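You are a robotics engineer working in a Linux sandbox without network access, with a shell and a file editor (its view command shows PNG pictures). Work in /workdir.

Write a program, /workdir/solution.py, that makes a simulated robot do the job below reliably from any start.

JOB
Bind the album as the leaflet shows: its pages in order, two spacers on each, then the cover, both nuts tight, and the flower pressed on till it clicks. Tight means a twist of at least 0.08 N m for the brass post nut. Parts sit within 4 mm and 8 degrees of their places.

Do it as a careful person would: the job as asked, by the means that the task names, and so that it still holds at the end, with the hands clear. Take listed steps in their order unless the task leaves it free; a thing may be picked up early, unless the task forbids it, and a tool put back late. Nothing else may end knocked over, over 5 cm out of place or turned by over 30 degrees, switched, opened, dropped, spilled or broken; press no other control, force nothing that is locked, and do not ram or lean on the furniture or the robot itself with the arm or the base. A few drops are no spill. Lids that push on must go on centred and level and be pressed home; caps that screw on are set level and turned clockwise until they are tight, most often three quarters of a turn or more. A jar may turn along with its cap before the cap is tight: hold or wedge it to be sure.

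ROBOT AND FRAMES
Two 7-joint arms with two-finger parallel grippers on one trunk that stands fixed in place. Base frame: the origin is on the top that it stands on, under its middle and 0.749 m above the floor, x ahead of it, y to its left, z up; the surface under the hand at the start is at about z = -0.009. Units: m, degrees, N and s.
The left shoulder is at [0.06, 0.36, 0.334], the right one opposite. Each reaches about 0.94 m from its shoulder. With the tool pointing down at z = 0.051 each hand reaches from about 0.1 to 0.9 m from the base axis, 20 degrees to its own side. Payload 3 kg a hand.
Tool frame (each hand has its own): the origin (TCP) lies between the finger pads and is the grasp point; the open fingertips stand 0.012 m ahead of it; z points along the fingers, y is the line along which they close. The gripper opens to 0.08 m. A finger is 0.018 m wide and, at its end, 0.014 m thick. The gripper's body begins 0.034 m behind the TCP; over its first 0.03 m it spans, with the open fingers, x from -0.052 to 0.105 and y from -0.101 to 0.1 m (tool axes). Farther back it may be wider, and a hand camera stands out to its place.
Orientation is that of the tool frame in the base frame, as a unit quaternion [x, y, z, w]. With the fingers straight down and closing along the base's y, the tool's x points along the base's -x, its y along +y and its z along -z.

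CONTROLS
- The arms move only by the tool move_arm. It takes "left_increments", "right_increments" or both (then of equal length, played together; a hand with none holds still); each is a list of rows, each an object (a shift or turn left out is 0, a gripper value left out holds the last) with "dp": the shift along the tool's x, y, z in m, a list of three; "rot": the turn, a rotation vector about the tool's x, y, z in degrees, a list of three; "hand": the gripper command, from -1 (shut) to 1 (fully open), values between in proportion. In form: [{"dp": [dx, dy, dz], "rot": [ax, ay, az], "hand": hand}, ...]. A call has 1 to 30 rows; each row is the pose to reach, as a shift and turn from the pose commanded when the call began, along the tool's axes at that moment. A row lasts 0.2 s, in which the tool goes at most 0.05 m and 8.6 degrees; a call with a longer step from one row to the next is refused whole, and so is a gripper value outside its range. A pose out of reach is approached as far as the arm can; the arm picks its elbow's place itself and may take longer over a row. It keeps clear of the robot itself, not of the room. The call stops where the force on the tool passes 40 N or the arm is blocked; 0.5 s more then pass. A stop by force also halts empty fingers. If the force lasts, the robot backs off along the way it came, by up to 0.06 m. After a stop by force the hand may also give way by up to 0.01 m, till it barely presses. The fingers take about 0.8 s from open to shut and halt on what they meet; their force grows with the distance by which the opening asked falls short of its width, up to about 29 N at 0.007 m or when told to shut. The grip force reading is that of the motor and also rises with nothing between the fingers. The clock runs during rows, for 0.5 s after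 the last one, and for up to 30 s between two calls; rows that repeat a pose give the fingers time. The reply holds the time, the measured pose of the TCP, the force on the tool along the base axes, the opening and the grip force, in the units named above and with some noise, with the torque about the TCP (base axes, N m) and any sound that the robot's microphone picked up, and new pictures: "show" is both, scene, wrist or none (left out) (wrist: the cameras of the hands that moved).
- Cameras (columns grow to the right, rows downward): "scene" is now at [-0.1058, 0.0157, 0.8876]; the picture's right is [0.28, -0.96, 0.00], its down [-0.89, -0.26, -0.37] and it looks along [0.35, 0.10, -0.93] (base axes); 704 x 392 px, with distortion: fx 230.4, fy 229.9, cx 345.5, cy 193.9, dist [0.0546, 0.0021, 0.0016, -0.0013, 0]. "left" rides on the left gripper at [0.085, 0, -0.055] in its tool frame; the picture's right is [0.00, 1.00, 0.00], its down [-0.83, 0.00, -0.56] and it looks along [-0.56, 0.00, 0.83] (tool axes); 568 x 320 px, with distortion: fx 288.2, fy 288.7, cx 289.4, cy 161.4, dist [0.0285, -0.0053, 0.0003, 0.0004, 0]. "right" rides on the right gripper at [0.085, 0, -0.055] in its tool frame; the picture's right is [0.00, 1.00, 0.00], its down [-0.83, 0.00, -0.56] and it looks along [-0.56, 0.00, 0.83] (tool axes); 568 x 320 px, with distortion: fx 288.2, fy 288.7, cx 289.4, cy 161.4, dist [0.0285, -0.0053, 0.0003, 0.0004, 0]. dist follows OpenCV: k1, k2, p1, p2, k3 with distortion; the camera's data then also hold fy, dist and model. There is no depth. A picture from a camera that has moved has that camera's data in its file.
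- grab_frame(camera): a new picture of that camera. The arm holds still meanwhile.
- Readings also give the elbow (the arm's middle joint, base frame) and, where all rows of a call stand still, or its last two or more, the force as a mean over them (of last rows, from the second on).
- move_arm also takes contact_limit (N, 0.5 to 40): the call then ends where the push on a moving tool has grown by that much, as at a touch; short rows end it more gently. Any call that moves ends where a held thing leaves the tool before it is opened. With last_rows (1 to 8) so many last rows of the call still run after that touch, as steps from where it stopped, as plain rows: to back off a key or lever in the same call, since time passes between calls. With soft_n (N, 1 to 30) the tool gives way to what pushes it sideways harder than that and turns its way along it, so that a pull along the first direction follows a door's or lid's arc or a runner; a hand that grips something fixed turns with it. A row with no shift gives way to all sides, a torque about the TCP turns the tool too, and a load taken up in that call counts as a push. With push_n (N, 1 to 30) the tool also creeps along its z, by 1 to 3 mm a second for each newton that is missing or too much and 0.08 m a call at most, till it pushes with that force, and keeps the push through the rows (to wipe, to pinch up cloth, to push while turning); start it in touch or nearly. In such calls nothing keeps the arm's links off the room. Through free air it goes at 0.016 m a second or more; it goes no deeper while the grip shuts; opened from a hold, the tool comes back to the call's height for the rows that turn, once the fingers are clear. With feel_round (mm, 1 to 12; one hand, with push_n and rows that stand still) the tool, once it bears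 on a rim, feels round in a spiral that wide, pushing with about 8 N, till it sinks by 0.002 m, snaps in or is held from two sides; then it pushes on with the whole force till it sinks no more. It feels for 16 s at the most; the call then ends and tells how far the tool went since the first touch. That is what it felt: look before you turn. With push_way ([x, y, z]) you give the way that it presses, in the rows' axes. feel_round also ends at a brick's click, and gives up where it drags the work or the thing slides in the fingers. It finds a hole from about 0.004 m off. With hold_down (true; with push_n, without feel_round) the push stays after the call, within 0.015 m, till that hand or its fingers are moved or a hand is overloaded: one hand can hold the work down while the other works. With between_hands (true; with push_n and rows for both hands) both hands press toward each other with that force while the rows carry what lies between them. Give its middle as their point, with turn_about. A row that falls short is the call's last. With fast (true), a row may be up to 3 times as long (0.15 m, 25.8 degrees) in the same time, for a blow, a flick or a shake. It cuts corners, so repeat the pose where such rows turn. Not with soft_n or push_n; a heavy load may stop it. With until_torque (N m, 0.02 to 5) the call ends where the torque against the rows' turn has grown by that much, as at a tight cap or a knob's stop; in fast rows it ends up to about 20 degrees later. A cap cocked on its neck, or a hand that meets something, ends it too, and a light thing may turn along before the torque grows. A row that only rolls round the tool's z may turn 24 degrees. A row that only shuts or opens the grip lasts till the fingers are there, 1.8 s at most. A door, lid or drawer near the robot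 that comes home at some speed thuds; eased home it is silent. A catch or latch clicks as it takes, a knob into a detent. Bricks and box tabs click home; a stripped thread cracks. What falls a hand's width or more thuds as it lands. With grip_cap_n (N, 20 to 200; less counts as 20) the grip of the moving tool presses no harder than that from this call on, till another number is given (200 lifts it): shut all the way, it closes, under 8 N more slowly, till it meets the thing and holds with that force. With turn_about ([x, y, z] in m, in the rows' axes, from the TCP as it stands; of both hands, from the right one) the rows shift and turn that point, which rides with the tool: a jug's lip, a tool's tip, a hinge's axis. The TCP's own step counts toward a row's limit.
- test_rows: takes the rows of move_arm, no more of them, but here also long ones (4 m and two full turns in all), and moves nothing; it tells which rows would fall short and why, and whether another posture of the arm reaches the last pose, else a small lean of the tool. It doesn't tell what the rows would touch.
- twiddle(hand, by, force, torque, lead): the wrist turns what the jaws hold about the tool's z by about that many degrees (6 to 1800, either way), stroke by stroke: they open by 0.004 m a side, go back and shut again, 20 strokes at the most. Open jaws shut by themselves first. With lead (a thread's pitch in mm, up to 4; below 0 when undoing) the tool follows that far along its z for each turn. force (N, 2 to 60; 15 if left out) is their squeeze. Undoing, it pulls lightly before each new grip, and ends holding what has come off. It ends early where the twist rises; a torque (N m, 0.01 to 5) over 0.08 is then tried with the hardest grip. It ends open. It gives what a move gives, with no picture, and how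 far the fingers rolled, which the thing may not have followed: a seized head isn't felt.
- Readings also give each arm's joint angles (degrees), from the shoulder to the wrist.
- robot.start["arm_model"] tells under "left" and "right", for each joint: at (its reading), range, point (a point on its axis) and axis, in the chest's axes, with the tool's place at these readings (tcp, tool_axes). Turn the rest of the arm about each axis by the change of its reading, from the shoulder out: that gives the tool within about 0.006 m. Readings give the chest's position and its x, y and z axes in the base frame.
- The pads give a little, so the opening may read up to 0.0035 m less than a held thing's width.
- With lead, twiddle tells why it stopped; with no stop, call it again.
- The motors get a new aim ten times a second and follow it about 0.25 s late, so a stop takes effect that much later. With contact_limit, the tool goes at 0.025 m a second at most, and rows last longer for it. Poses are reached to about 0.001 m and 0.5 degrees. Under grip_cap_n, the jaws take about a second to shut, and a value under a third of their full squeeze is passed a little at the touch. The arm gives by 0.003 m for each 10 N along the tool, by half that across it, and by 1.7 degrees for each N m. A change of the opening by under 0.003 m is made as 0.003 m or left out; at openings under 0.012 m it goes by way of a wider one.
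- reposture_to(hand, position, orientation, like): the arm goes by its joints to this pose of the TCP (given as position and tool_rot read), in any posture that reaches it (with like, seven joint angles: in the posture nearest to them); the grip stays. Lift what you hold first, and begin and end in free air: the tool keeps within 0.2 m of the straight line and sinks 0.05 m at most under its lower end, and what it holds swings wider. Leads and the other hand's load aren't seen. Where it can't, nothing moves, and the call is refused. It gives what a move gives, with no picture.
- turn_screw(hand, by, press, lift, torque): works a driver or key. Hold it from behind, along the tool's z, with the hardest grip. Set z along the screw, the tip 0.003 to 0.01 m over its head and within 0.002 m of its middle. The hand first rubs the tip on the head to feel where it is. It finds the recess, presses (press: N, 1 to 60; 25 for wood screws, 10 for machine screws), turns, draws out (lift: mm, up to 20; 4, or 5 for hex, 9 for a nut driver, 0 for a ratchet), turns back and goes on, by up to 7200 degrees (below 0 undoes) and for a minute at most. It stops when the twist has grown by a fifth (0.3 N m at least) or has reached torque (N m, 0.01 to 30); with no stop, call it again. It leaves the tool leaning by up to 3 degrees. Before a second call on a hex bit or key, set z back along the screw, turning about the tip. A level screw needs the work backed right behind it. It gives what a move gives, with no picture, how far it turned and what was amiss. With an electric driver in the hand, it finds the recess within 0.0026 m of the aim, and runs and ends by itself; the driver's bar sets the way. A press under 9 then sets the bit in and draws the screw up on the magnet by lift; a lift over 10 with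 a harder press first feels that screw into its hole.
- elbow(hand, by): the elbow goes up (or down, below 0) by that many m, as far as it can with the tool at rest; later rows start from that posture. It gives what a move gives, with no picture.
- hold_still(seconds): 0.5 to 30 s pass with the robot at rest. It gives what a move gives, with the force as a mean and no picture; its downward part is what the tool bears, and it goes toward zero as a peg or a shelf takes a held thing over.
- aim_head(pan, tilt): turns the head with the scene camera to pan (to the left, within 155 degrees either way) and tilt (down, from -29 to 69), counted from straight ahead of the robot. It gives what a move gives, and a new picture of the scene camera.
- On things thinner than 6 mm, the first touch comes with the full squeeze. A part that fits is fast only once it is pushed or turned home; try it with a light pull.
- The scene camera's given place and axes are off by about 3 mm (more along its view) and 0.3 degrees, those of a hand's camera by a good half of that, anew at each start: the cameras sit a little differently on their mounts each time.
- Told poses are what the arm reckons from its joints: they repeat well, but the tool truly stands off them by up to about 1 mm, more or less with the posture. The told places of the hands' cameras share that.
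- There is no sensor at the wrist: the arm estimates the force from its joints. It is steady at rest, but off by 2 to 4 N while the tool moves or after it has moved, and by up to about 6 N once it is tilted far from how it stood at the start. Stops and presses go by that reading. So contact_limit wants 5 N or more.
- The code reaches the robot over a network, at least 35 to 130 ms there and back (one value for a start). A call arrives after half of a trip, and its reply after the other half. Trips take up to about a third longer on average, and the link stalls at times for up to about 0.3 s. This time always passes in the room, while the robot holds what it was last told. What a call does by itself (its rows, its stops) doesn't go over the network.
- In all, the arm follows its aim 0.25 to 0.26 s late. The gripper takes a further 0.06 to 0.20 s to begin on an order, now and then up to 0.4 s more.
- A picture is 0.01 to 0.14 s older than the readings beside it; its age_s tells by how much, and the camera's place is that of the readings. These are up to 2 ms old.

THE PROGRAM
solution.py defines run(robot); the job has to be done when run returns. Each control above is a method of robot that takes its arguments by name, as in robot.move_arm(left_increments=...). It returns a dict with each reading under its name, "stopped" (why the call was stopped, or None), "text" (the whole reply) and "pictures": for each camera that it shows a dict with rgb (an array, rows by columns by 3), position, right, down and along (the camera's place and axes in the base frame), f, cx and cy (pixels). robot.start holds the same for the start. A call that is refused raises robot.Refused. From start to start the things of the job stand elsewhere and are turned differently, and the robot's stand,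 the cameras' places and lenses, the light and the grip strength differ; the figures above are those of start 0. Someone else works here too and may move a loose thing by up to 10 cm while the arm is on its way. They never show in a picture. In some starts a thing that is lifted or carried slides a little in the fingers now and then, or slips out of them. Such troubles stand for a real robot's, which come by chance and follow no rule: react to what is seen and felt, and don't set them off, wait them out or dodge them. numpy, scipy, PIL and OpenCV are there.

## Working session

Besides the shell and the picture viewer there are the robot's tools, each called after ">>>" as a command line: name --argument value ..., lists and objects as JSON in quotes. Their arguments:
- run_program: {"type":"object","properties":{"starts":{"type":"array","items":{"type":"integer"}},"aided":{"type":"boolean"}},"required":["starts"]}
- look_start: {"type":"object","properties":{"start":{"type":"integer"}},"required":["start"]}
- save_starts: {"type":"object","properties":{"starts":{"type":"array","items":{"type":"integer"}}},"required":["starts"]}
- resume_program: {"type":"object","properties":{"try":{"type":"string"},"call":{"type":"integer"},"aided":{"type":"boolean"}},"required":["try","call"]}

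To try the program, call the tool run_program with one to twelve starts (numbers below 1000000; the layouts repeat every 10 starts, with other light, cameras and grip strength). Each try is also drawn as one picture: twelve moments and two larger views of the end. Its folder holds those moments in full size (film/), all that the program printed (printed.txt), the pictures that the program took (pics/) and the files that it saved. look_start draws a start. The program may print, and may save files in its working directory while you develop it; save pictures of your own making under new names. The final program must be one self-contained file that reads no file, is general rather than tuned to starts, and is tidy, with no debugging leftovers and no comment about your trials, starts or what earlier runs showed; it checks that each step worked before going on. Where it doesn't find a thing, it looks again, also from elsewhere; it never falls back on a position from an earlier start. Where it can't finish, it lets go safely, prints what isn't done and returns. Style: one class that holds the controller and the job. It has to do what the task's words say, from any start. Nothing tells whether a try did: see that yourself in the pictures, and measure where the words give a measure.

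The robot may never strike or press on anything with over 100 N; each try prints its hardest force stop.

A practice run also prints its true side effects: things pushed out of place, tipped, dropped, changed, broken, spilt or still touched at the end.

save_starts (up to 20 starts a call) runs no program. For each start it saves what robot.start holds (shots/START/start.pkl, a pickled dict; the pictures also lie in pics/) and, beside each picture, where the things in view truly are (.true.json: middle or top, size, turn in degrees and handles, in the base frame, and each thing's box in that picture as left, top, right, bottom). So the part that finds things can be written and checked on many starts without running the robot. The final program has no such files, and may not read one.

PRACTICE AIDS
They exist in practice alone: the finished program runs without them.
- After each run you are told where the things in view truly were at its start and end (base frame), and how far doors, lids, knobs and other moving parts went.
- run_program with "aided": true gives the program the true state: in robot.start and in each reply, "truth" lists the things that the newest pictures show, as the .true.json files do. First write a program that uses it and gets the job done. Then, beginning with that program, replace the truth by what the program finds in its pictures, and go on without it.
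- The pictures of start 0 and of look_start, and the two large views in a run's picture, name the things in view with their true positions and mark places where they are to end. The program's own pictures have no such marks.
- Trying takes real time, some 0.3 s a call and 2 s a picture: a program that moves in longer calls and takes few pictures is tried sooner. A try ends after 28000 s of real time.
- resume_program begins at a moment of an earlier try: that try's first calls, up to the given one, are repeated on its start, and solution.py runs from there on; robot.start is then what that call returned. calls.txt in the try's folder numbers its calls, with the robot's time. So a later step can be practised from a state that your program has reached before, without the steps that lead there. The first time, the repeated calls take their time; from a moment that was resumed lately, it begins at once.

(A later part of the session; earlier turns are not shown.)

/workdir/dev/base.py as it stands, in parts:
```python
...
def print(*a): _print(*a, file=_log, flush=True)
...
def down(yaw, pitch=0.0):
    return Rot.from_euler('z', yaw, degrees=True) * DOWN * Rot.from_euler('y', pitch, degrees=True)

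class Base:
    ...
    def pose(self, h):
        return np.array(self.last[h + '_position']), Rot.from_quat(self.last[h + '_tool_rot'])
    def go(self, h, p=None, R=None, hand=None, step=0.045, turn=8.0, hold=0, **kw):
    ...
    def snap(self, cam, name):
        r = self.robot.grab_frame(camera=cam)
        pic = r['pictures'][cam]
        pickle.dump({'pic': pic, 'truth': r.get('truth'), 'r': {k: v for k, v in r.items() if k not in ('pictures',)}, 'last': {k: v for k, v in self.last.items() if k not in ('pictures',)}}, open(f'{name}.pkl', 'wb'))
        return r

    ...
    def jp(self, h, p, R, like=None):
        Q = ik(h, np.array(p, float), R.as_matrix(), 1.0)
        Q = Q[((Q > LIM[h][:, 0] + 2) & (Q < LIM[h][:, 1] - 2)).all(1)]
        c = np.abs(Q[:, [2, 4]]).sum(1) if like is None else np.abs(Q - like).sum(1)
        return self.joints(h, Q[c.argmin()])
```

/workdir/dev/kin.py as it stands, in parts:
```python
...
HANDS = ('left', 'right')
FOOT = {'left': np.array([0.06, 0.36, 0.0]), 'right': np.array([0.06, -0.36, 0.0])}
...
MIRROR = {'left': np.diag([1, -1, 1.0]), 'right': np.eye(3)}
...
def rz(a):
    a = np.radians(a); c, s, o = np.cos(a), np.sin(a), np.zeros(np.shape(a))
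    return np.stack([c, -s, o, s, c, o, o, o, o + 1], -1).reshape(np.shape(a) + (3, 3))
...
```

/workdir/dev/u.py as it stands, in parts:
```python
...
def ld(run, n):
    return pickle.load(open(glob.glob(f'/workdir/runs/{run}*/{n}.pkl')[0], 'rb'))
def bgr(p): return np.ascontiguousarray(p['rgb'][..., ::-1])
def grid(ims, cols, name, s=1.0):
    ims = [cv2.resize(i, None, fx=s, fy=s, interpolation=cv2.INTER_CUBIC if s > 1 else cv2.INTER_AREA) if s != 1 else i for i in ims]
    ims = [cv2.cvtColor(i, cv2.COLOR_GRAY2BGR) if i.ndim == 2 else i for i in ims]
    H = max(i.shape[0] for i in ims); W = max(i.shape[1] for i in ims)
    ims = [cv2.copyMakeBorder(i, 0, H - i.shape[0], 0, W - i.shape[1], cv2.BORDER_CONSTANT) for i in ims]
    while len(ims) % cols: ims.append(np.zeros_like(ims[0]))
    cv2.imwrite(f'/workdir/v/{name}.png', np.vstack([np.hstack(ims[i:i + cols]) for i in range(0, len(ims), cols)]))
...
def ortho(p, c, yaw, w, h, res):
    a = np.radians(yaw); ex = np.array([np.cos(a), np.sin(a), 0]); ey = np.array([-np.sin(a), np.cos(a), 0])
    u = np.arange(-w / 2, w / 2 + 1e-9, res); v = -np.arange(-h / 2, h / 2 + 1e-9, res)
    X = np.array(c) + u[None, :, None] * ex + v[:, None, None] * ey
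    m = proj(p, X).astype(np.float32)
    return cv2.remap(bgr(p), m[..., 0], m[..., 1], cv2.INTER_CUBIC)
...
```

View /workdir/v/a.png

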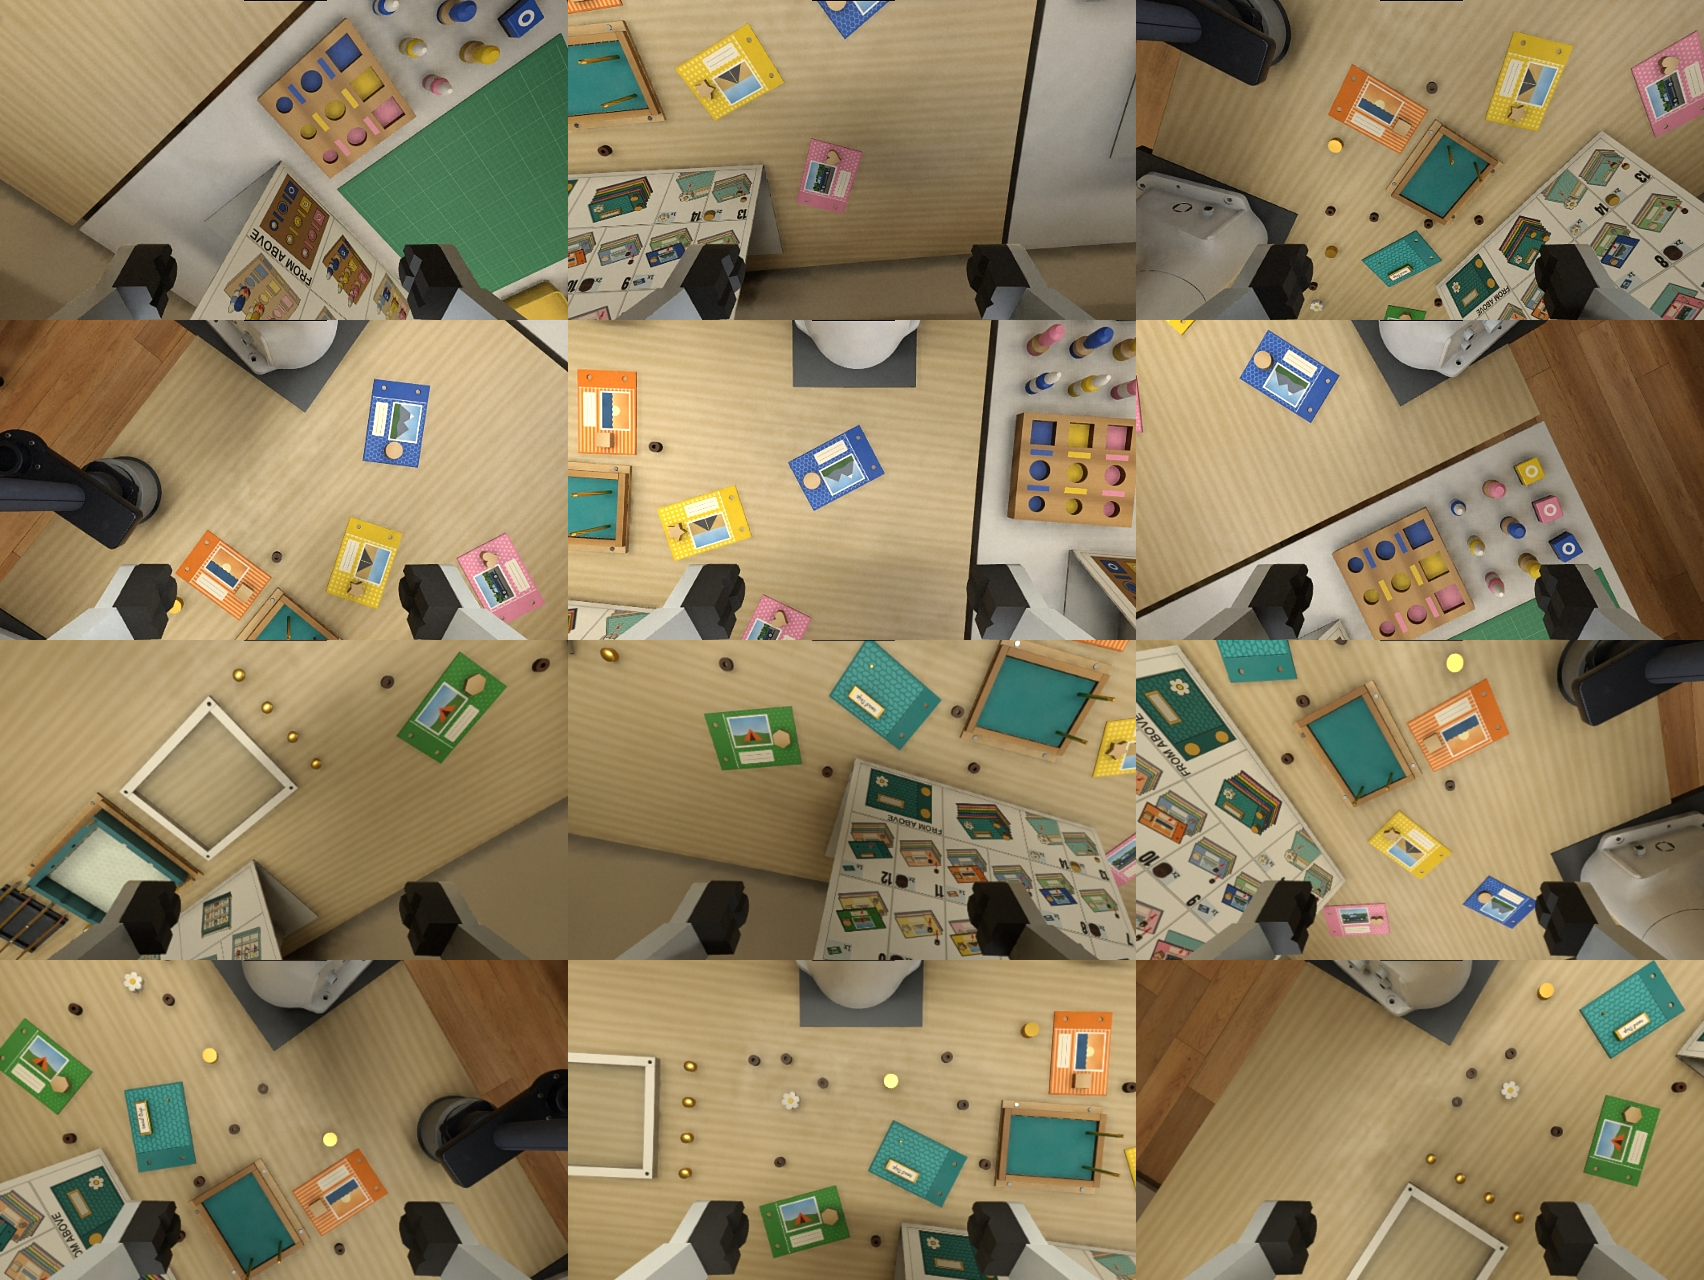

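View /workdir/v/b.png

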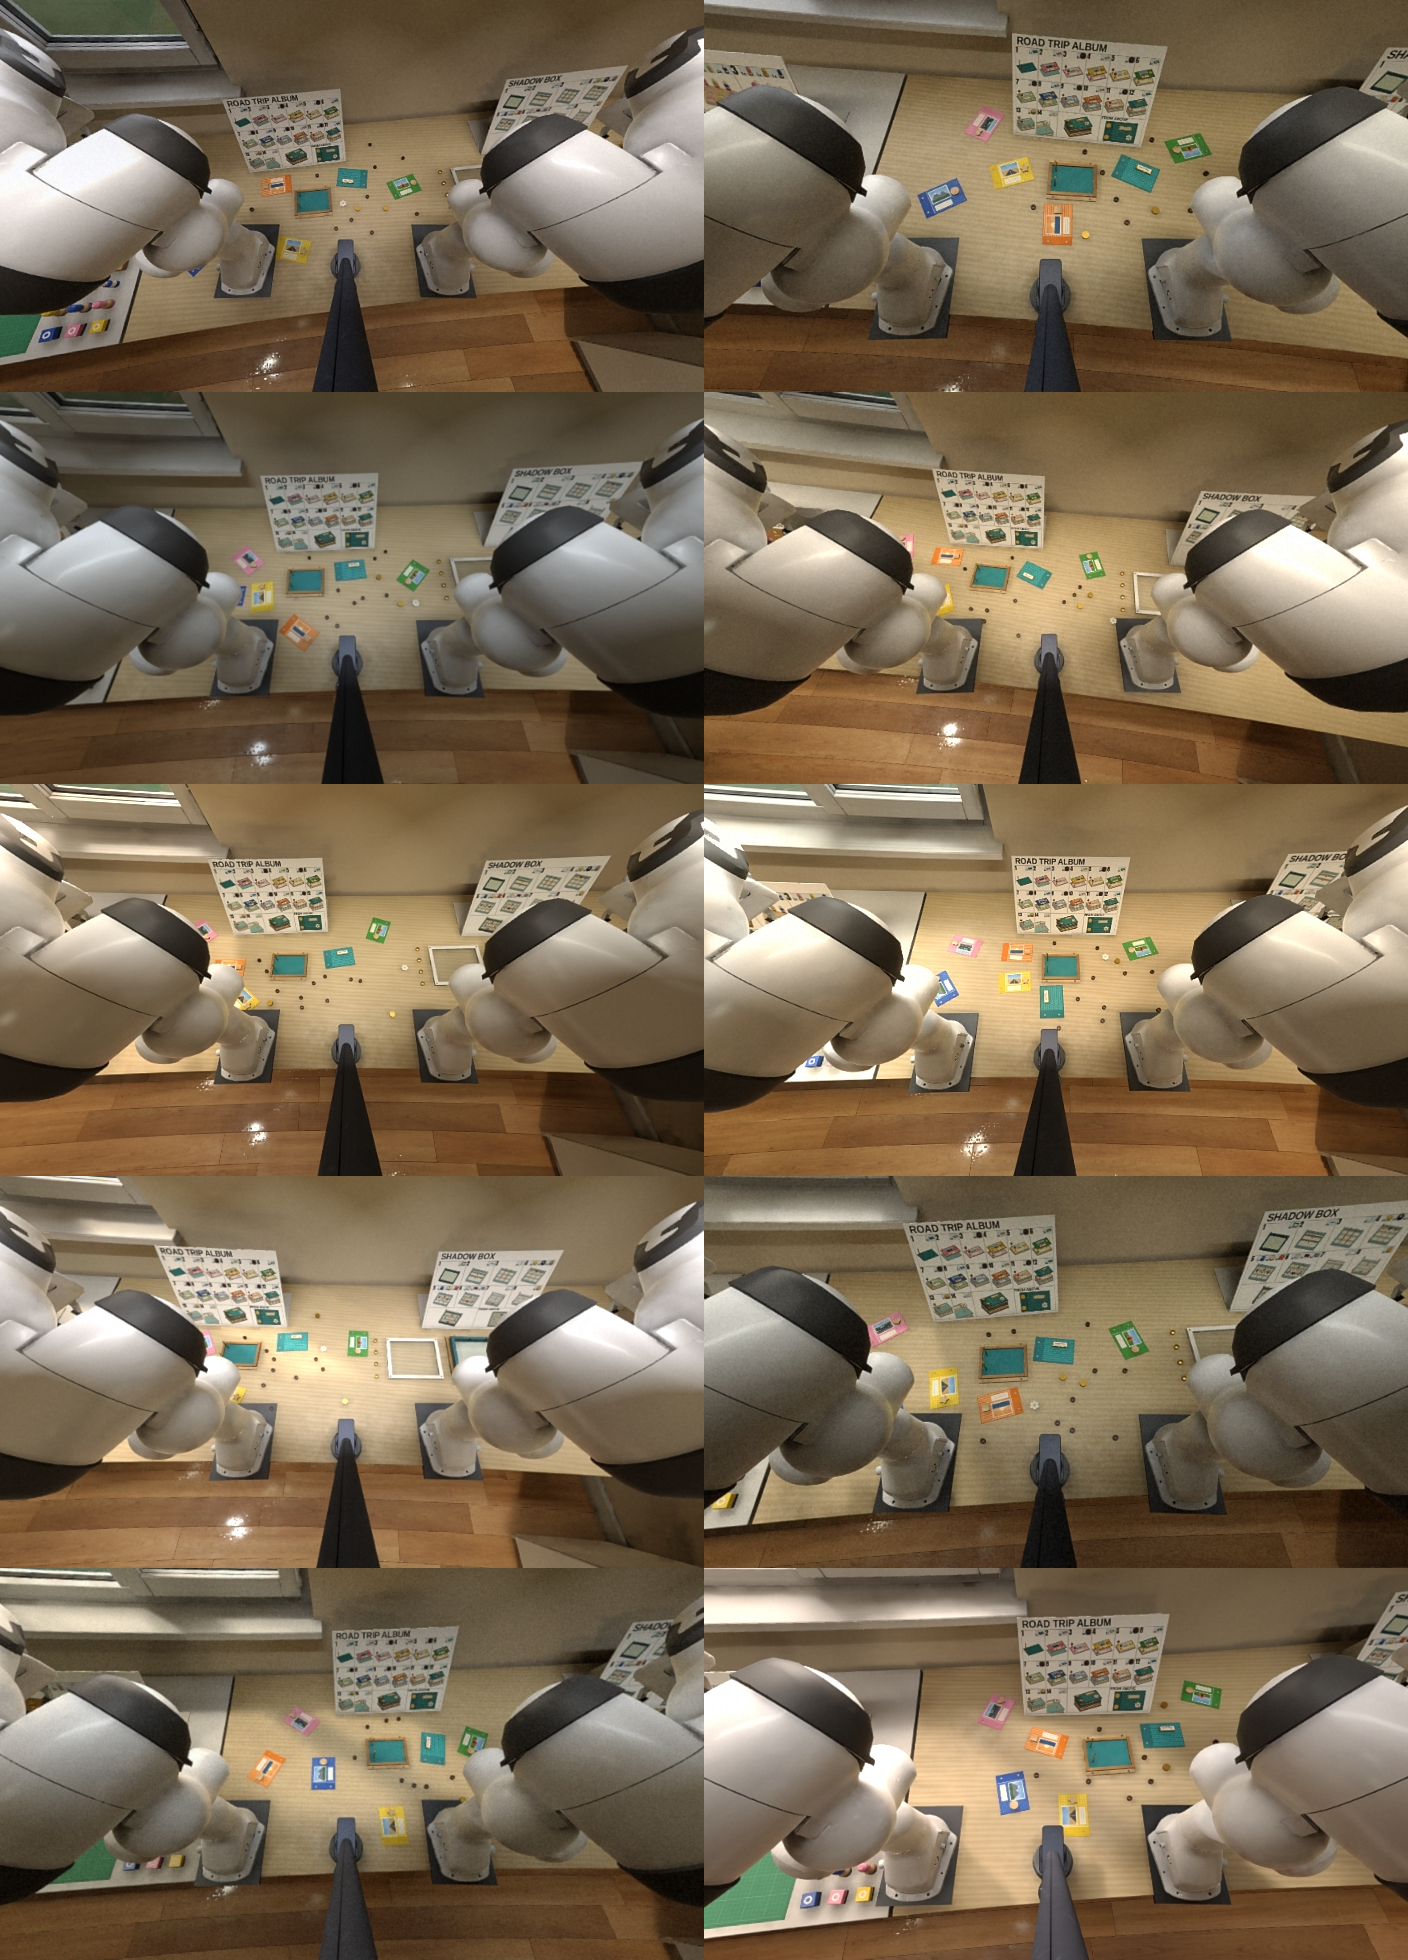

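```bash
cd /workdir/dev && ls ../runs/002_start1 ../runs/006_start1 && python3 -c "
from u import *
ims=[bgr(ld('002_start1',n)['pic']) for n in ['board0','board1','board2','page1','cover0','nut0']]+[bgr(ld('006_start1',n)['pic']) for n in ['pink0_up','yellow0_up','orange0_up','green0_up','teal0_up','teal1_up']]
grid(ims,3,'a')
print(ld('002_start1','board0')['pic'].keys())
"
```

```text
../runs/002_start1:
board0.pkl
board1.pkl
board2.pkl
calls.txt
cover0.pkl
cover1.pkl
film
film.png
flower0.pkl
leaf0.pkl
leaf1.pkl
leaf2.pkl
leaf3.pkl
leaf4.pkl
leaf5.pkl
leaf6.pkl
nut0.pkl
page0.pkl
page1.pkl
page2.pkl
pics
printed.txt
scene0.pkl
solution.py
wide0.pkl
wide1.pkl

../runs/006_start1:
blue_full.pkl
calls.txt
film
film.png
green0_full.pkl
green0_grip.pkl
green0_later.pkl
green0_up.pkl
green1_full.pkl
green1_grip.pkl
green1_later.pkl
green1_up.pkl
log.txt
orange0_full.pkl
orange0_grip.pkl
orange0_later.pkl
orange0_up.pkl
orange1_full.pkl
orange1_grip.pkl
orange1_later.pkl
orange1_up.pkl
pics
pink0_full.pkl
pink0_grip.pkl
pink0_later.pkl
pink0_up.pkl
pink1_full.pkl
pink1_grip.pkl
pink1_later.pkl
pink1_up.pkl
printed.txt
r0.pkl
r1.pkl
r2.pkl
r3.pkl
solution.py
teal0_full.pkl
teal0_grip.pkl
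teal0_later.pkl
teal0_up.pkl
teal1_full.pkl
teal1_grip.pkl
teal1_later.pkl
teal1_up.pkl
yellow0_full.pkl
yellow0_grip.pkl
yellow0_later.pkl
yellow0_up.pkl
yellow1_full.pkl
yellow1_grip.pkl
yellow1_later.pkl
yellow1_up.pkl
dict_keys(['position', 'right', 'down', 'along', 'f', 'cx', 'cy', 'fy', 'dist', 'model', 'age_s', 'rgb'])
```

View /workdir/v/a.png

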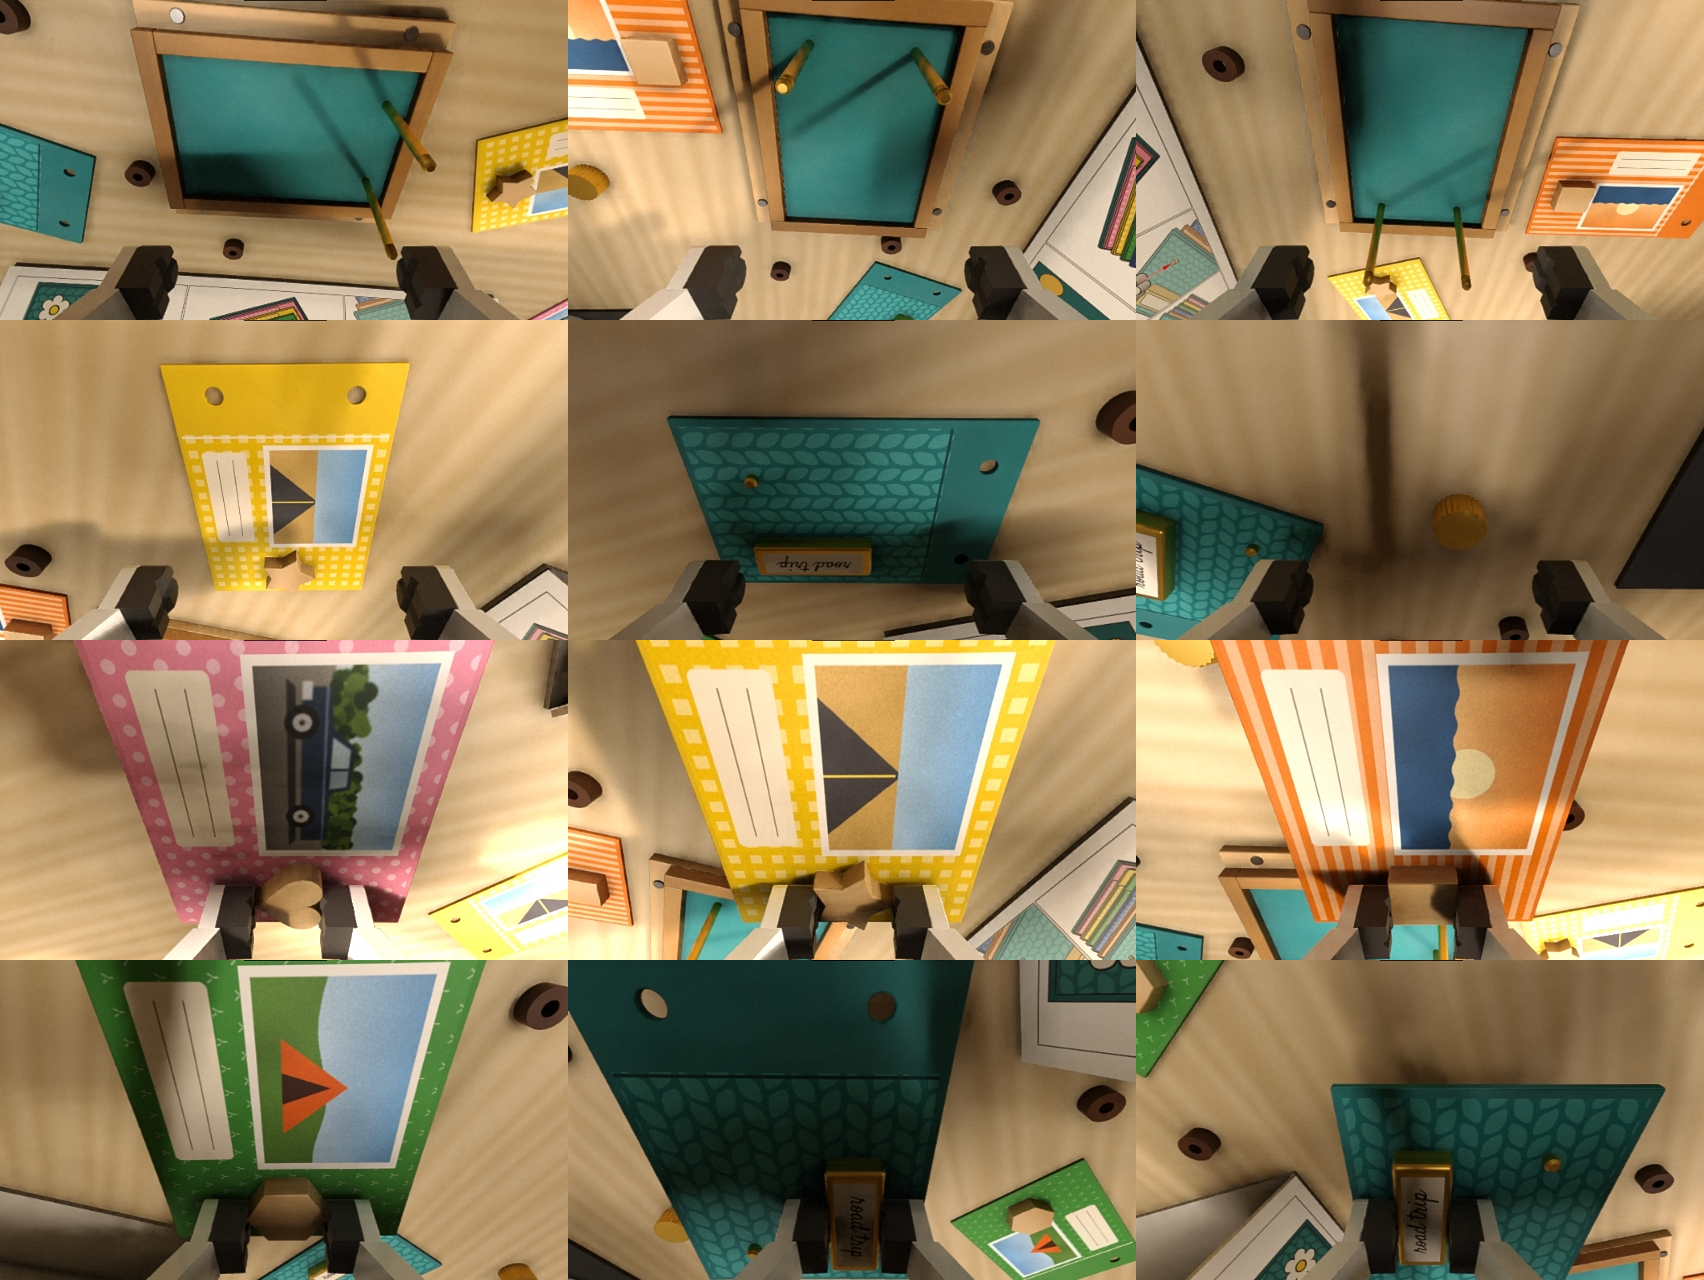

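```bash
cd /workdir/dev && cat > t8.py <<'EOF'

def run(robot):
    b = Base(robot)
    things = {}
    def note(r):
        for t in r.get('truth') or []:
            things[(t['name'], round(t['centre'][0], 2), round(t['centre'][1], 2))] = t
    for h in HANDS:
        p, R = b.cmd[h]
        b.go(h, [p[0], p[1], max(p[2], 0.33)])
        b.go(h, [min(p[0], 0.44), p[1], 0.36])
    def ring(h, az, r, z, lean):
        az = az * MIRROR[h][1, 1]
        return b.jp(h, FOOT[h] + rz(az) @ [r, 0, z], down(az, lean))
    for h in HANDS: ring(h, 0, 0.36, 0.38, 0)
    for h in HANDS: ring(h, -60, 0.36, 0.38, 0)
    r = robot.aim_head(pan=0, tilt=66)
    print(type(r['truth']), str(r['truth'])[:300])
    T = r['truth']
    if isinstance(T, dict): T = T.get('things') or sum([v if isinstance(v, list) else v['things'] for v in T.values()], [])
    board = [t for t in T if 'back board' in t['name']][0]
    bc = np.array(board['centre']); by = board['yaw']; top = board['foot_top_z'][1]
    def near(n): return min([t for t in T if n in t['name']], key=lambda t: np.linalg.norm(np.array(t['centre'][:2]) - [0.27, 0.05]))
    table = near('spacer')['foot_top_z'][0]
    posts = [np.r_[bc[:2], top] + rz(by) @ [-0.052, s * 0.026, 0] for s in (1, -1)]
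    h = 'left'; R = down(by)
    def say(tag): print(tag, b.last['text'][:60].replace('\n', ' | '), '...', {k: v for k, v in b.last.items() if k not in ('pictures', 'text', 'truth') and not k.startswith(('right', 'chest', 'head', 'left_joint', 'left_elbow', 'left_tool'))})
    def pick(t, name, dz=0.0145, R=R):
        c = np.array(t['centre']); c[2] = table
        b.go(h, np.r_[b.cmd[h][0][:2], table + 0.12])
        b.go(h, c + [0, 0, 0.12], R, step=0.03, hand=0.0); b.snap(h, name + '_hover')
        b.go(h, c + [0, 0, 0.035], step=0.02); b.snap(h, name + '_low')
        b.go(h, c + [0, 0, dz], step=0.004); b.snap(h, name + '_at')
        b.go(h, hand=-1); b.snap(h, name + '_grip')
        e = b.pose(h)[0] - c
        b.go(h, c + [0, 0, 0.12], step=0.02); b.snap(h, name + '_up')
        return e
    b.jp(h, posts[0] * .5 + posts[1] * .5 + [0, 0, 0.2], R)
    for k, (x, y) in enumerate([(-.03, .05), (-.03, 0), (-.03, -.05), (-.052, .026), (-.052, -.026)]):
        b.go(h, np.r_[bc[:2], top + 0.03] + rz(by) @ [x, y, 0], step=0.02); b.snap(h, f'posts{k}')
    mode = 0 if bc[1] > 0.1 else 1
    if mode == 0:
        e = pick(near('spacer'), 'spacer')
        for k, off in enumerate([(0, 0), (1, 0), (-1, 0), (0, 1), (0, -1), (2, 0), (-2, 0), (0, 2), (0, -2), (3, 0), (-3, 0), (0, 3), (0, -3)]):
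            p = posts[0] + e + rz(by) @ [off[0] / 1000, off[1] / 1000, 0]
            b.go(h, p + [0, 0, 0.008], step=0.01)
            b.go(h, p + [0, 0, 0.003], step=0.002); b.snap(h, f'over{k}')
            a = rz(-by) @ (b.pose(h)[0] - posts[0] - e) * 1000
            b.go(h, p + [0, 0, -0.008], step=0.001, contact_limit=8)
            print('TRY', off, a.round(1), (rz(-by) @ (b.pose(h)[0] - posts[0] - e) * 1000).round(1), b.last[h + '_force'], b.last['stopped'])
            b.snap(h, f'in{k}')
            b.go(h, np.r_[b.cmd[h][0][:2], p[2] + 0.008], step=0.004)
        p = posts[0] + e + rz(by) @ [0.002, 0.002, 0]
        b.go(h, p + [0, 0, 0.002], step=0.002)
        b.last = robot.move_arm(left_increments=[{}] * 5, push_n=6, feel_round=4); say('FEEL')
        b.cmd[h] = (b.pose(h)[0], R)
        b.go(h, np.r_[b.cmd[h][0][:2], top - 0.031], step=0.004, contact_limit=8)
        b.go(h, hand=-0.4); say('OPEN'); b.snap(h, 'released')
        b.go(h, np.r_[b.cmd[h][0][:2], top + 0.04], step=0.01); b.snap(h, 'after')
    else:
        e = pick(near('nut'), 'nut')
        p = posts[0] + e
        b.go(h, p + [0, 0, 0.02], step=0.02)
        b.go(h, p + [0, 0, 0.004], step=0.004); b.snap(h, 'nut_over')
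        b.go(h, p + [0, 0, -0.01], step=0.001, contact_limit=6); say('NUT'); b.snap(h, 'nut_on')
        print('depth', (b.pose(h)[0] - p) * 1000)
        for k in range(2):
            try:
                b.last = robot.twiddle(hand=h, by=1080, force=15, torque=0.12, lead=1.0); print(b.last['text']); print('depth', (b.pose(h)[0] - p) * 1000)
            except robot.Refused as x: print('refused', x)
            b.snap(h, f'nut_tw{k}')
        b.cmd[h] = b.pose(h)
        b.go(h, hand=0); b.go(h, b.cmd[h][0] + [0, 0, 0.05], step=0.01); b.snap(h, 'nut_after')
        cv = near('cover'); stud = np.r_[cv['centre'][:2], table + 0.003] + rz(cv['yaw']) @ [0.041, -0.021, 0]
        if np.linalg.norm(np.array(near('flower')['centre'][:2]) - FOOT[h][:2]) > 0.75: return
        b.go(h, None, R)
        e = pick(near('flower'), 'flower')
        p = stud + e
        b.go(h, p + [0, 0, 0.11], step=0.02); b.snap(h, 'fl_hover')
        b.go(h, p + [0, 0, 0.02], step=0.02); b.snap(h, 'fl_low')
        b.go(h, p + [0, 0, 0.009], step=0.004); b.snap(h, 'fl_over')
        b.go(h, p + [0, 0, -0.004], step=0.001, contact_limit=6); say('FL'); b.snap(h, 'fl_on')
        print('depth', (b.pose(h)[0] - p) * 1000)
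        for f in (10, 18, 26):
            b.last = robot.move_arm(left_increments=[{}] * 10, push_n=f); say('PUSH'); print('depth', (b.pose(h)[0] - p) * 1000)
        b.cmd[h] = b.pose(h)
        b.go(h, hand=0); b.go(h, b.cmd[h][0] + [0, 0, 0.05], step=0.01); b.snap(h, 'fl_after')
EOF
cat base.py kin.py t8.py > ../solution.py; python3 -c "
import pickle
T=pickle.load(open('truth.pkl','rb'))
for s in range(10):
    seen=set()
    print(s,[(t['name'].split()[-1][:3],t['centre'][:2],t['yaw']) for t in T[s] if any(w in t['name'] for w in ('nut','flower','cover','board'))])
from u import *
print(ld('007_start11','scene0')['truth'][:2])
"
```

```text
0 [('cov', [0.367, -0.029], 85.0), ('nut', [0.225, -0.165], 142.0), ('nut', [0.224, -0.049], -3.0), ('flo', [0.246, 0.01], 154.0), ('boa', [0.255, 0.134], -84.0)]
1 [('cov', [0.371, -0.266], -116.0), ('nut', [0.242, -0.31], 106.0), ('nut', [0.165, -0.1], -136.0), ('flo', [0.272, -0.464], -106.0), ('boa', [0.343, -0.066], -94.0), ('cov', [0.37, -0.267], -116.0)]
2 [('cov', [0.372, -0.012], -83.0), ('nut', [0.338, -0.129], 97.0), ('nut', [0.222, -0.208], 45.0), ('flo', [0.225, -0.267], -166.0), ('boa', [0.318, 0.17], -89.0)]
3 [('cov', [0.354, 0.063], 61.0), ('nut', [0.209, -0.126], 34.0), ('nut', [0.257, -0.171], 96.0), ('flo', [0.149, -0.251], -100.0), ('boa', [0.341, 0.248], -96.0)]
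4 [('cov', [0.392, 0.031], -81.0), ('nut', [0.136, -0.179], 79.0), ('nut', [0.184, 0.302], 5.0), ('flo', [0.34, -0.249], 49.0), ('boa', [0.351, 0.243], -90.0)]
5 [('cov', [0.203, -0.01], 1.0), ('nut', [0.373, -0.277], 84.0), ('flo', [0.391, -0.23], -155.0), ('nut', [0.137, -0.503], 55.0), ('boa', [0.347, -0.047], -91.0)]
6 [('cov', [0.429, 0.228], -87.0), ('nut', [0.162, 0.004], 67.0), ('nut', [0.561, 0.127], 37.0), ('flo', [0.392, 0.094], 15.0), ('boa', [0.366, 0.434], -92.0)]
7 [('cov', [0.371, -0.011], -95.0), ('nut', [0.274, -0.039], -18.0), ('nut', [0.255, -0.101], -100.0), ('flo', [0.182, 0.047], 36.0)]
8 [('cov', [0.36, -0.328], -9.0), ('nut', [0.273, -0.556], -175.0), ('flo', [0.393, -0.624], -59.0), ('nut', [0.158, -0.401], -71.0), ('boa', [0.342, -0.152], -88.0)]
9 [('cov', [0.392, -0.357], -88.0), ('nut', [0.276, -0.351], 29.0), ('nut', [0.505, -0.379], -111.0), ('boa', [0.323, -0.176], -86.0)]
[{'name': 'pink album page', 'centre': [0.557, 0.224, 0.003], 'size': [0.126, 0.086, 0.01], 'yaw': 154.0, 'tilt': 0, 'foot_top_z': [-0.002, 0.009]}, {'name': 'brown spacer', 'centre': [0.251, 0.052, 0.002], 'size': [0.016, 0.015, 0.008], 'yaw': -9.0, 'tilt': 0, 'foot_top_z': [-0.002, 0.006]}]
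```

```bash
cd /workdir/dev && sed -i "s/mode = 0 if bc\[1\] > 0.1 else 1/mode = 1 if abs(near('flower')['centre'][1]) < 0.06 else 0/" t8.py && cat base.py kin.py t8.py > ../solution.py
```

```text
(no output)
```

>>> run_program --starts '[2,7]' --aided true

```text
start 2: the program crashed; ended at 13 s after 9 calls; force stops 0; side effects: none; picture: runs/008_start2/film.png
truly, at the start (base frame, m): pink album page middle [0.419, 0.423, 0.001], turned -133.0 degrees; brown spacer middle [0.43, 0.162, 0.0], turned -176.0 degrees; yellow album page middle [0.252, 0.336, 0.001], turned 9.0 degrees; green album page middle [0.351, -0.273, 0.001], turned 141.0 degrees; blue album page middle [0.256, 0.47, 0.001], turned 90.0 degrees; orange album page middle [0.11, 0.179, 0.001], turned -126.0 degrees; teal front cover middle [0.372, -0.012, 0.001], turned -83.0 degrees; brass post nut middle [0.338, -0.129, 0.001], turned 97.0 degrees; brass post nut middle [0.222, -0.208, 0.001], turned 45.0 degrees; white flower middle [0.225, -0.267, 0.0], turned -166.0 degrees; album leaflet middle [0.565, 0.097, 0.129], turned -87.0 degrees
truly, at the end (base frame, m): pink album page middle [0.419, 0.423, 0.001], turned -133.0 degrees; brown spacer middle [0.43, 0.162, 0.0], turned -176.0 degrees; yellow album page middle [0.252, 0.336, 0.001], turned 9.0 degrees; green album page middle [0.351, -0.273, 0.001], turned 141.0 degrees; blue album page middle [0.256, 0.47, 0.001], turned 90.0 degrees; orange album page middle [0.11, 0.179, 0.001], turned -126.0 degrees; teal front cover middle [0.372, -0.012, 0.001], turned -83.0 degrees; brass post nut middle [0.338, -0.129, 0.001], turned 97.0 degrees; brass post nut middle [0.222, -0.208, 0.001],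 turned 45.0 degrees; white flower middle [0.225, -0.267, 0.0], turned -166.0 degrees; teal shadow case middle [0.343, -0.8, 0.026], turned -89.0 degrees; white glazed frame middle [0.337, -0.542, 0.002], turned -88.0 degrees
Traceback (most recent call last):
  File "solution.py", line 151, in run
    board = [t for t in T if 'back board' in t['name']][0]
            ~~~~~~~~~~~~~~~~~~~~~~~~~~~~~~~~~~~~~~~~~~~^^^
IndexError: list index out of range

start 7: the program crashed; ended at 14 s after 9 calls; force stops 0; side effects: none; picture: runs/008_start7/film.png
truly, at the start (base frame, m): pink album page middle [0.447, 0.544, 0.003], turned -55.0 degrees; brown spacer middle [0.427, 0.205, 0.002], turned 129.0 degrees; brown spacer middle [0.077, 0.191, 0.002], turned -122.0 degrees; yellow album page middle [0.24, 0.325, 0.003], turned -170.0 degrees; green album page middle [0.412, -0.256, 0.003], turned -158.0 degrees; brown spacer middle [0.44, 0.123, 0.002], turned -132.0 degrees; brown spacer middle [0.109, -0.064, 0.002], turned -154.0 degrees; brown spacer middle [0.088, -0.187, 0.002], turned 95.0 degrees; orange album page middle [0.185, 0.151, 0.003], turned 105.0 degrees; brown spacer middle [0.13, -0.021, 0.002], turned 25.0 degrees; brown spacer middle [0.298, -0.234, 0.002], turned -7.0 degrees; teal front cover middle [0.371, -0.011, 0.003], turned -95.0 degrees; brass post nut middle [0.274, -0.039, 0.003], turned -18.0 degrees; brass post nut middle [0.255, -0.101, 0.003], turned -100.0 degrees; white flower middle [0.182, 0.047, 0.002], turned 36.0 degrees; album leaflet middle [0.591, 0.193, 0.13], turned -84.0 degrees
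truly, at the end (base frame, m): pink album page middle [0.447, 0.544, 0.003], turned -55.0 degrees; brown spacer middle [0.427, 0.205, 0.002], turned 129.0 degrees; brown spacer middle [0.077, 0.191, 0.002], turned -122.0 degrees; yellow album page middle [0.24, 0.325, 0.003], turned -170.0 degrees; green album page middle [0.412, -0.256, 0.003], turned -158.0 degrees; brown spacer middle [0.44, 0.123, 0.002], turned -132.0 degrees; brown spacer middle [0.088, -0.187, 0.002], turned 95.0 degrees; orange album page middle [0.185, 0.151, 0.003], turned 105.0 degrees; teal front cover middle [0.371, -0.011, 0.003], turned -95.0 degrees; brass post nut middle [0.274, -0.039, 0.003], turned -18.0 degrees; brass post nut middle [0.255, -0.101, 0.003], turned -100.0 degrees; white flower middle [0.182, 0.047, 0.002], turned 36.0 degrees; white glazed frame middle [0.367, -0.562, 0.004], turned -86.0 degrees; teal shadow case middle [0.383, -0.819, 0.028], turned -87.0 degrees
Traceback (most recent call last):
  File "solution.py", line 151, in run
    board = [t for t in T if 'back board' in t['name']][0]
            ~~~~~~~~~~~~~~~~~~~~~~~~~~~~~~~~~~~~~~~~~~~^^^
IndexError: list index out of range
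```

```bash
cd /workdir/dev && python3 -c "
from u import *
for s in range(10,20):
    out=set()
    for f in glob.glob(f'../runs/007_start{s}/*.pkl'):
        for t in pickle.load(open(f,'rb'))['truth'] or []:
            if 'back board' in t['name']: out.add((tuple(t['centre']),t['yaw'],tuple(t['foot_top_z'])))
    print(s,out)
p=ld('007_start17','left2')['pic']; p2=ld('007_start17','left4')['pic']
grid([ortho(q,[0.33,0.18,0.007],-87,0.2,0.2,0.0004) for q in (p,p2)],2,'a')
"
```

```text
10 {((0.255, 0.134, 0.032), -84.0, (0.001, 0.064))}
11 set()
12 {((0.318, 0.17, 0.032), -89.0, (0.001, 0.063))}
13 {((0.341, 0.248, 0.029), -96.0, (-0.002, 0.061))}
14 {((0.351, 0.243, 0.031), -90.0, (-0.001, 0.062))}
15 {((0.347, -0.047, 0.03), -91.0, (-0.002, 0.061))}
16 {((0.366, 0.434, 0.034), -92.0, (0.002, 0.065))}
17 set()
18 {((0.342, -0.152, 0.03), -88.0, (-0.002, 0.061))}
19 set()
```

```bash
cd /workdir/dev && python3 - <<'EOF'
s=open('t8.py').read()
s=s.replace("""    board = [t for t in T if 'back board' in t['name']][0]
    bc = np.array(board['centre']); by = board['yaw']; top = board['foot_top_z'][1]
""","""    cv = [t for t in T if 'front cover' in t['name']][0]
    bc, by = (np.array([0.255, 0.134, 0]), -84) if cv['yaw'] > 0 else (np.array([0.318, 0.17, 0]), -89)
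    top = cv['foot_top_z'][0] + 0.068
""")
open('t8.py','w').write(s)
EOF
cat base.py kin.py t8.py > ../solution.py
```

```text
(no output)
```

>>> run_program --starts '[2,10]' --aided true

```text
start 2: the program ran to its end; ended at 124 s after 116 calls; force stops 2, the hardest at 40 N; side effects: none; picture: runs/009_start2/film.png
truly, at the start (base frame, m): pink album page middle [0.419, 0.423, 0.001], turned -133.0 degrees; brown spacer middle [0.43, 0.162, 0.0], turned -176.0 degrees; yellow album page middle [0.252, 0.336, 0.001], turned 9.0 degrees; green album page middle [0.351, -0.273, 0.001], turned 141.0 degrees; blue album page middle [0.256, 0.47, 0.001], turned 90.0 degrees; orange album page middle [0.11, 0.179, 0.001], turned -126.0 degrees; teal front cover middle [0.372, -0.012, 0.001], turned -83.0 degrees; brass post nut middle [0.338, -0.129, 0.001], turned 97.0 degrees; brass post nut middle [0.222, -0.208, 0.001], turned 45.0 degrees; white flower middle [0.225, -0.267, 0.0], turned -166.0 degrees; album leaflet middle [0.565, 0.097, 0.129], turned -87.0 degrees
truly, at the end (base frame, m): pink album page middle [0.419, 0.423, 0.001], turned -133.0 degrees; brown spacer middle [0.344, 0.221, 0.009], turned -174.0 degrees; yellow album page middle [0.252, 0.336, 0.001], turned 9.0 degrees; green album page middle [0.351, -0.273, 0.001], turned 141.0 degrees; brown spacer middle [0.134, 0.038, 0.0], turned -64.0 degrees; brown spacer middle [0.166, 0.077, 0.0], turned -111.0 degrees; orange album page middle [0.11, 0.179, 0.001], turned -126.0 degrees; brown spacer middle [0.073, -0.014, 0.0], turned -35.0 degrees; teal front cover middle [0.372, -0.012, 0.001], turned -83.0 degrees; brass post nut middle [0.338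, -0.129, 0.001], turned 97.0 degrees; brass post nut middle [0.222, -0.208, 0.001], turned 45.0 degrees; white flower middle [0.225, -0.267, 0.0], turned -166.0 degrees; teal back board middle [0.319, 0.169, 0.033], turned -89.0 degrees; album leaflet middle [0.594, 0.095, 0.129], turned -91.0 degrees; teal shadow case middle [0.343, -0.8, 0.026], turned -89.0 degrees; white glazed frame middle [0.337, -0.542, 0.002], turned -88.0 degrees

start 10: the program ran to its end; ended at 203 s after 69 calls; force stops 0; side effects: none; picture: runs/009_start10/film.png
truly, at the start (base frame, m): pink album page middle [0.278, 0.577, 0.0], turned 65.0 degrees; yellow album page middle [0.06, 0.2, 0.0], turned -101.0 degrees; green album page middle [0.327, -0.25, 0.0], turned -69.0 degrees; blue album page middle [0.045, 0.534, 0.0], turned -39.0 degrees; brown spacer middle [0.541, -0.113, -0.001], turned 91.0 degrees; orange album page middle [0.331, 0.295, 0.0], turned 100.0 degrees; teal front cover middle [0.367, -0.029, 0.001], turned 85.0 degrees; brass post nut middle [0.225, -0.165, 0.001], turned 142.0 degrees; brass post nut middle [0.224, -0.049, 0.001], turned -3.0 degrees; white flower middle [0.246, 0.01, 0.0], turned 154.0 degrees; album leaflet middle [0.516, 0.221, 0.128], turned -82.0 degrees; teal back board middle [0.255, 0.134, 0.032], turned -84.0 degrees
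truly, at the end (base frame, m): brown spacer middle [0.421, -0.13, -0.001], turned -53.0 degrees; green album page middle [0.327, -0.25, 0.0], turned -69.0 degrees; brown spacer middle [0.278, -0.091, -0.001], turned -110.0 degrees; blue album page middle [0.045, 0.534, 0.0], turned -39.0 degrees; brown spacer middle [0.541, -0.113, -0.001], turned 91.0 degrees; teal front cover middle [0.365, -0.028, 0.001], turned 86.0 degrees; brass post nut middle [0.225, -0.165, 0.001], turned 142.0 degrees; white flower middle [0.393, 0.01, 0.006], turned 155.0 degrees; teal back board middle [0.256, 0.134, 0.032], turned -84.0 degrees; album leaflet middle [0.523, 0.223, 0.128], turned -80.0 degrees; white glazed frame middle [0.333, -0.574, 0.001], turned -83.0 degrees; teal shadow case middle [0.361, -0.83, 0.025], turned -84.0 degrees
```

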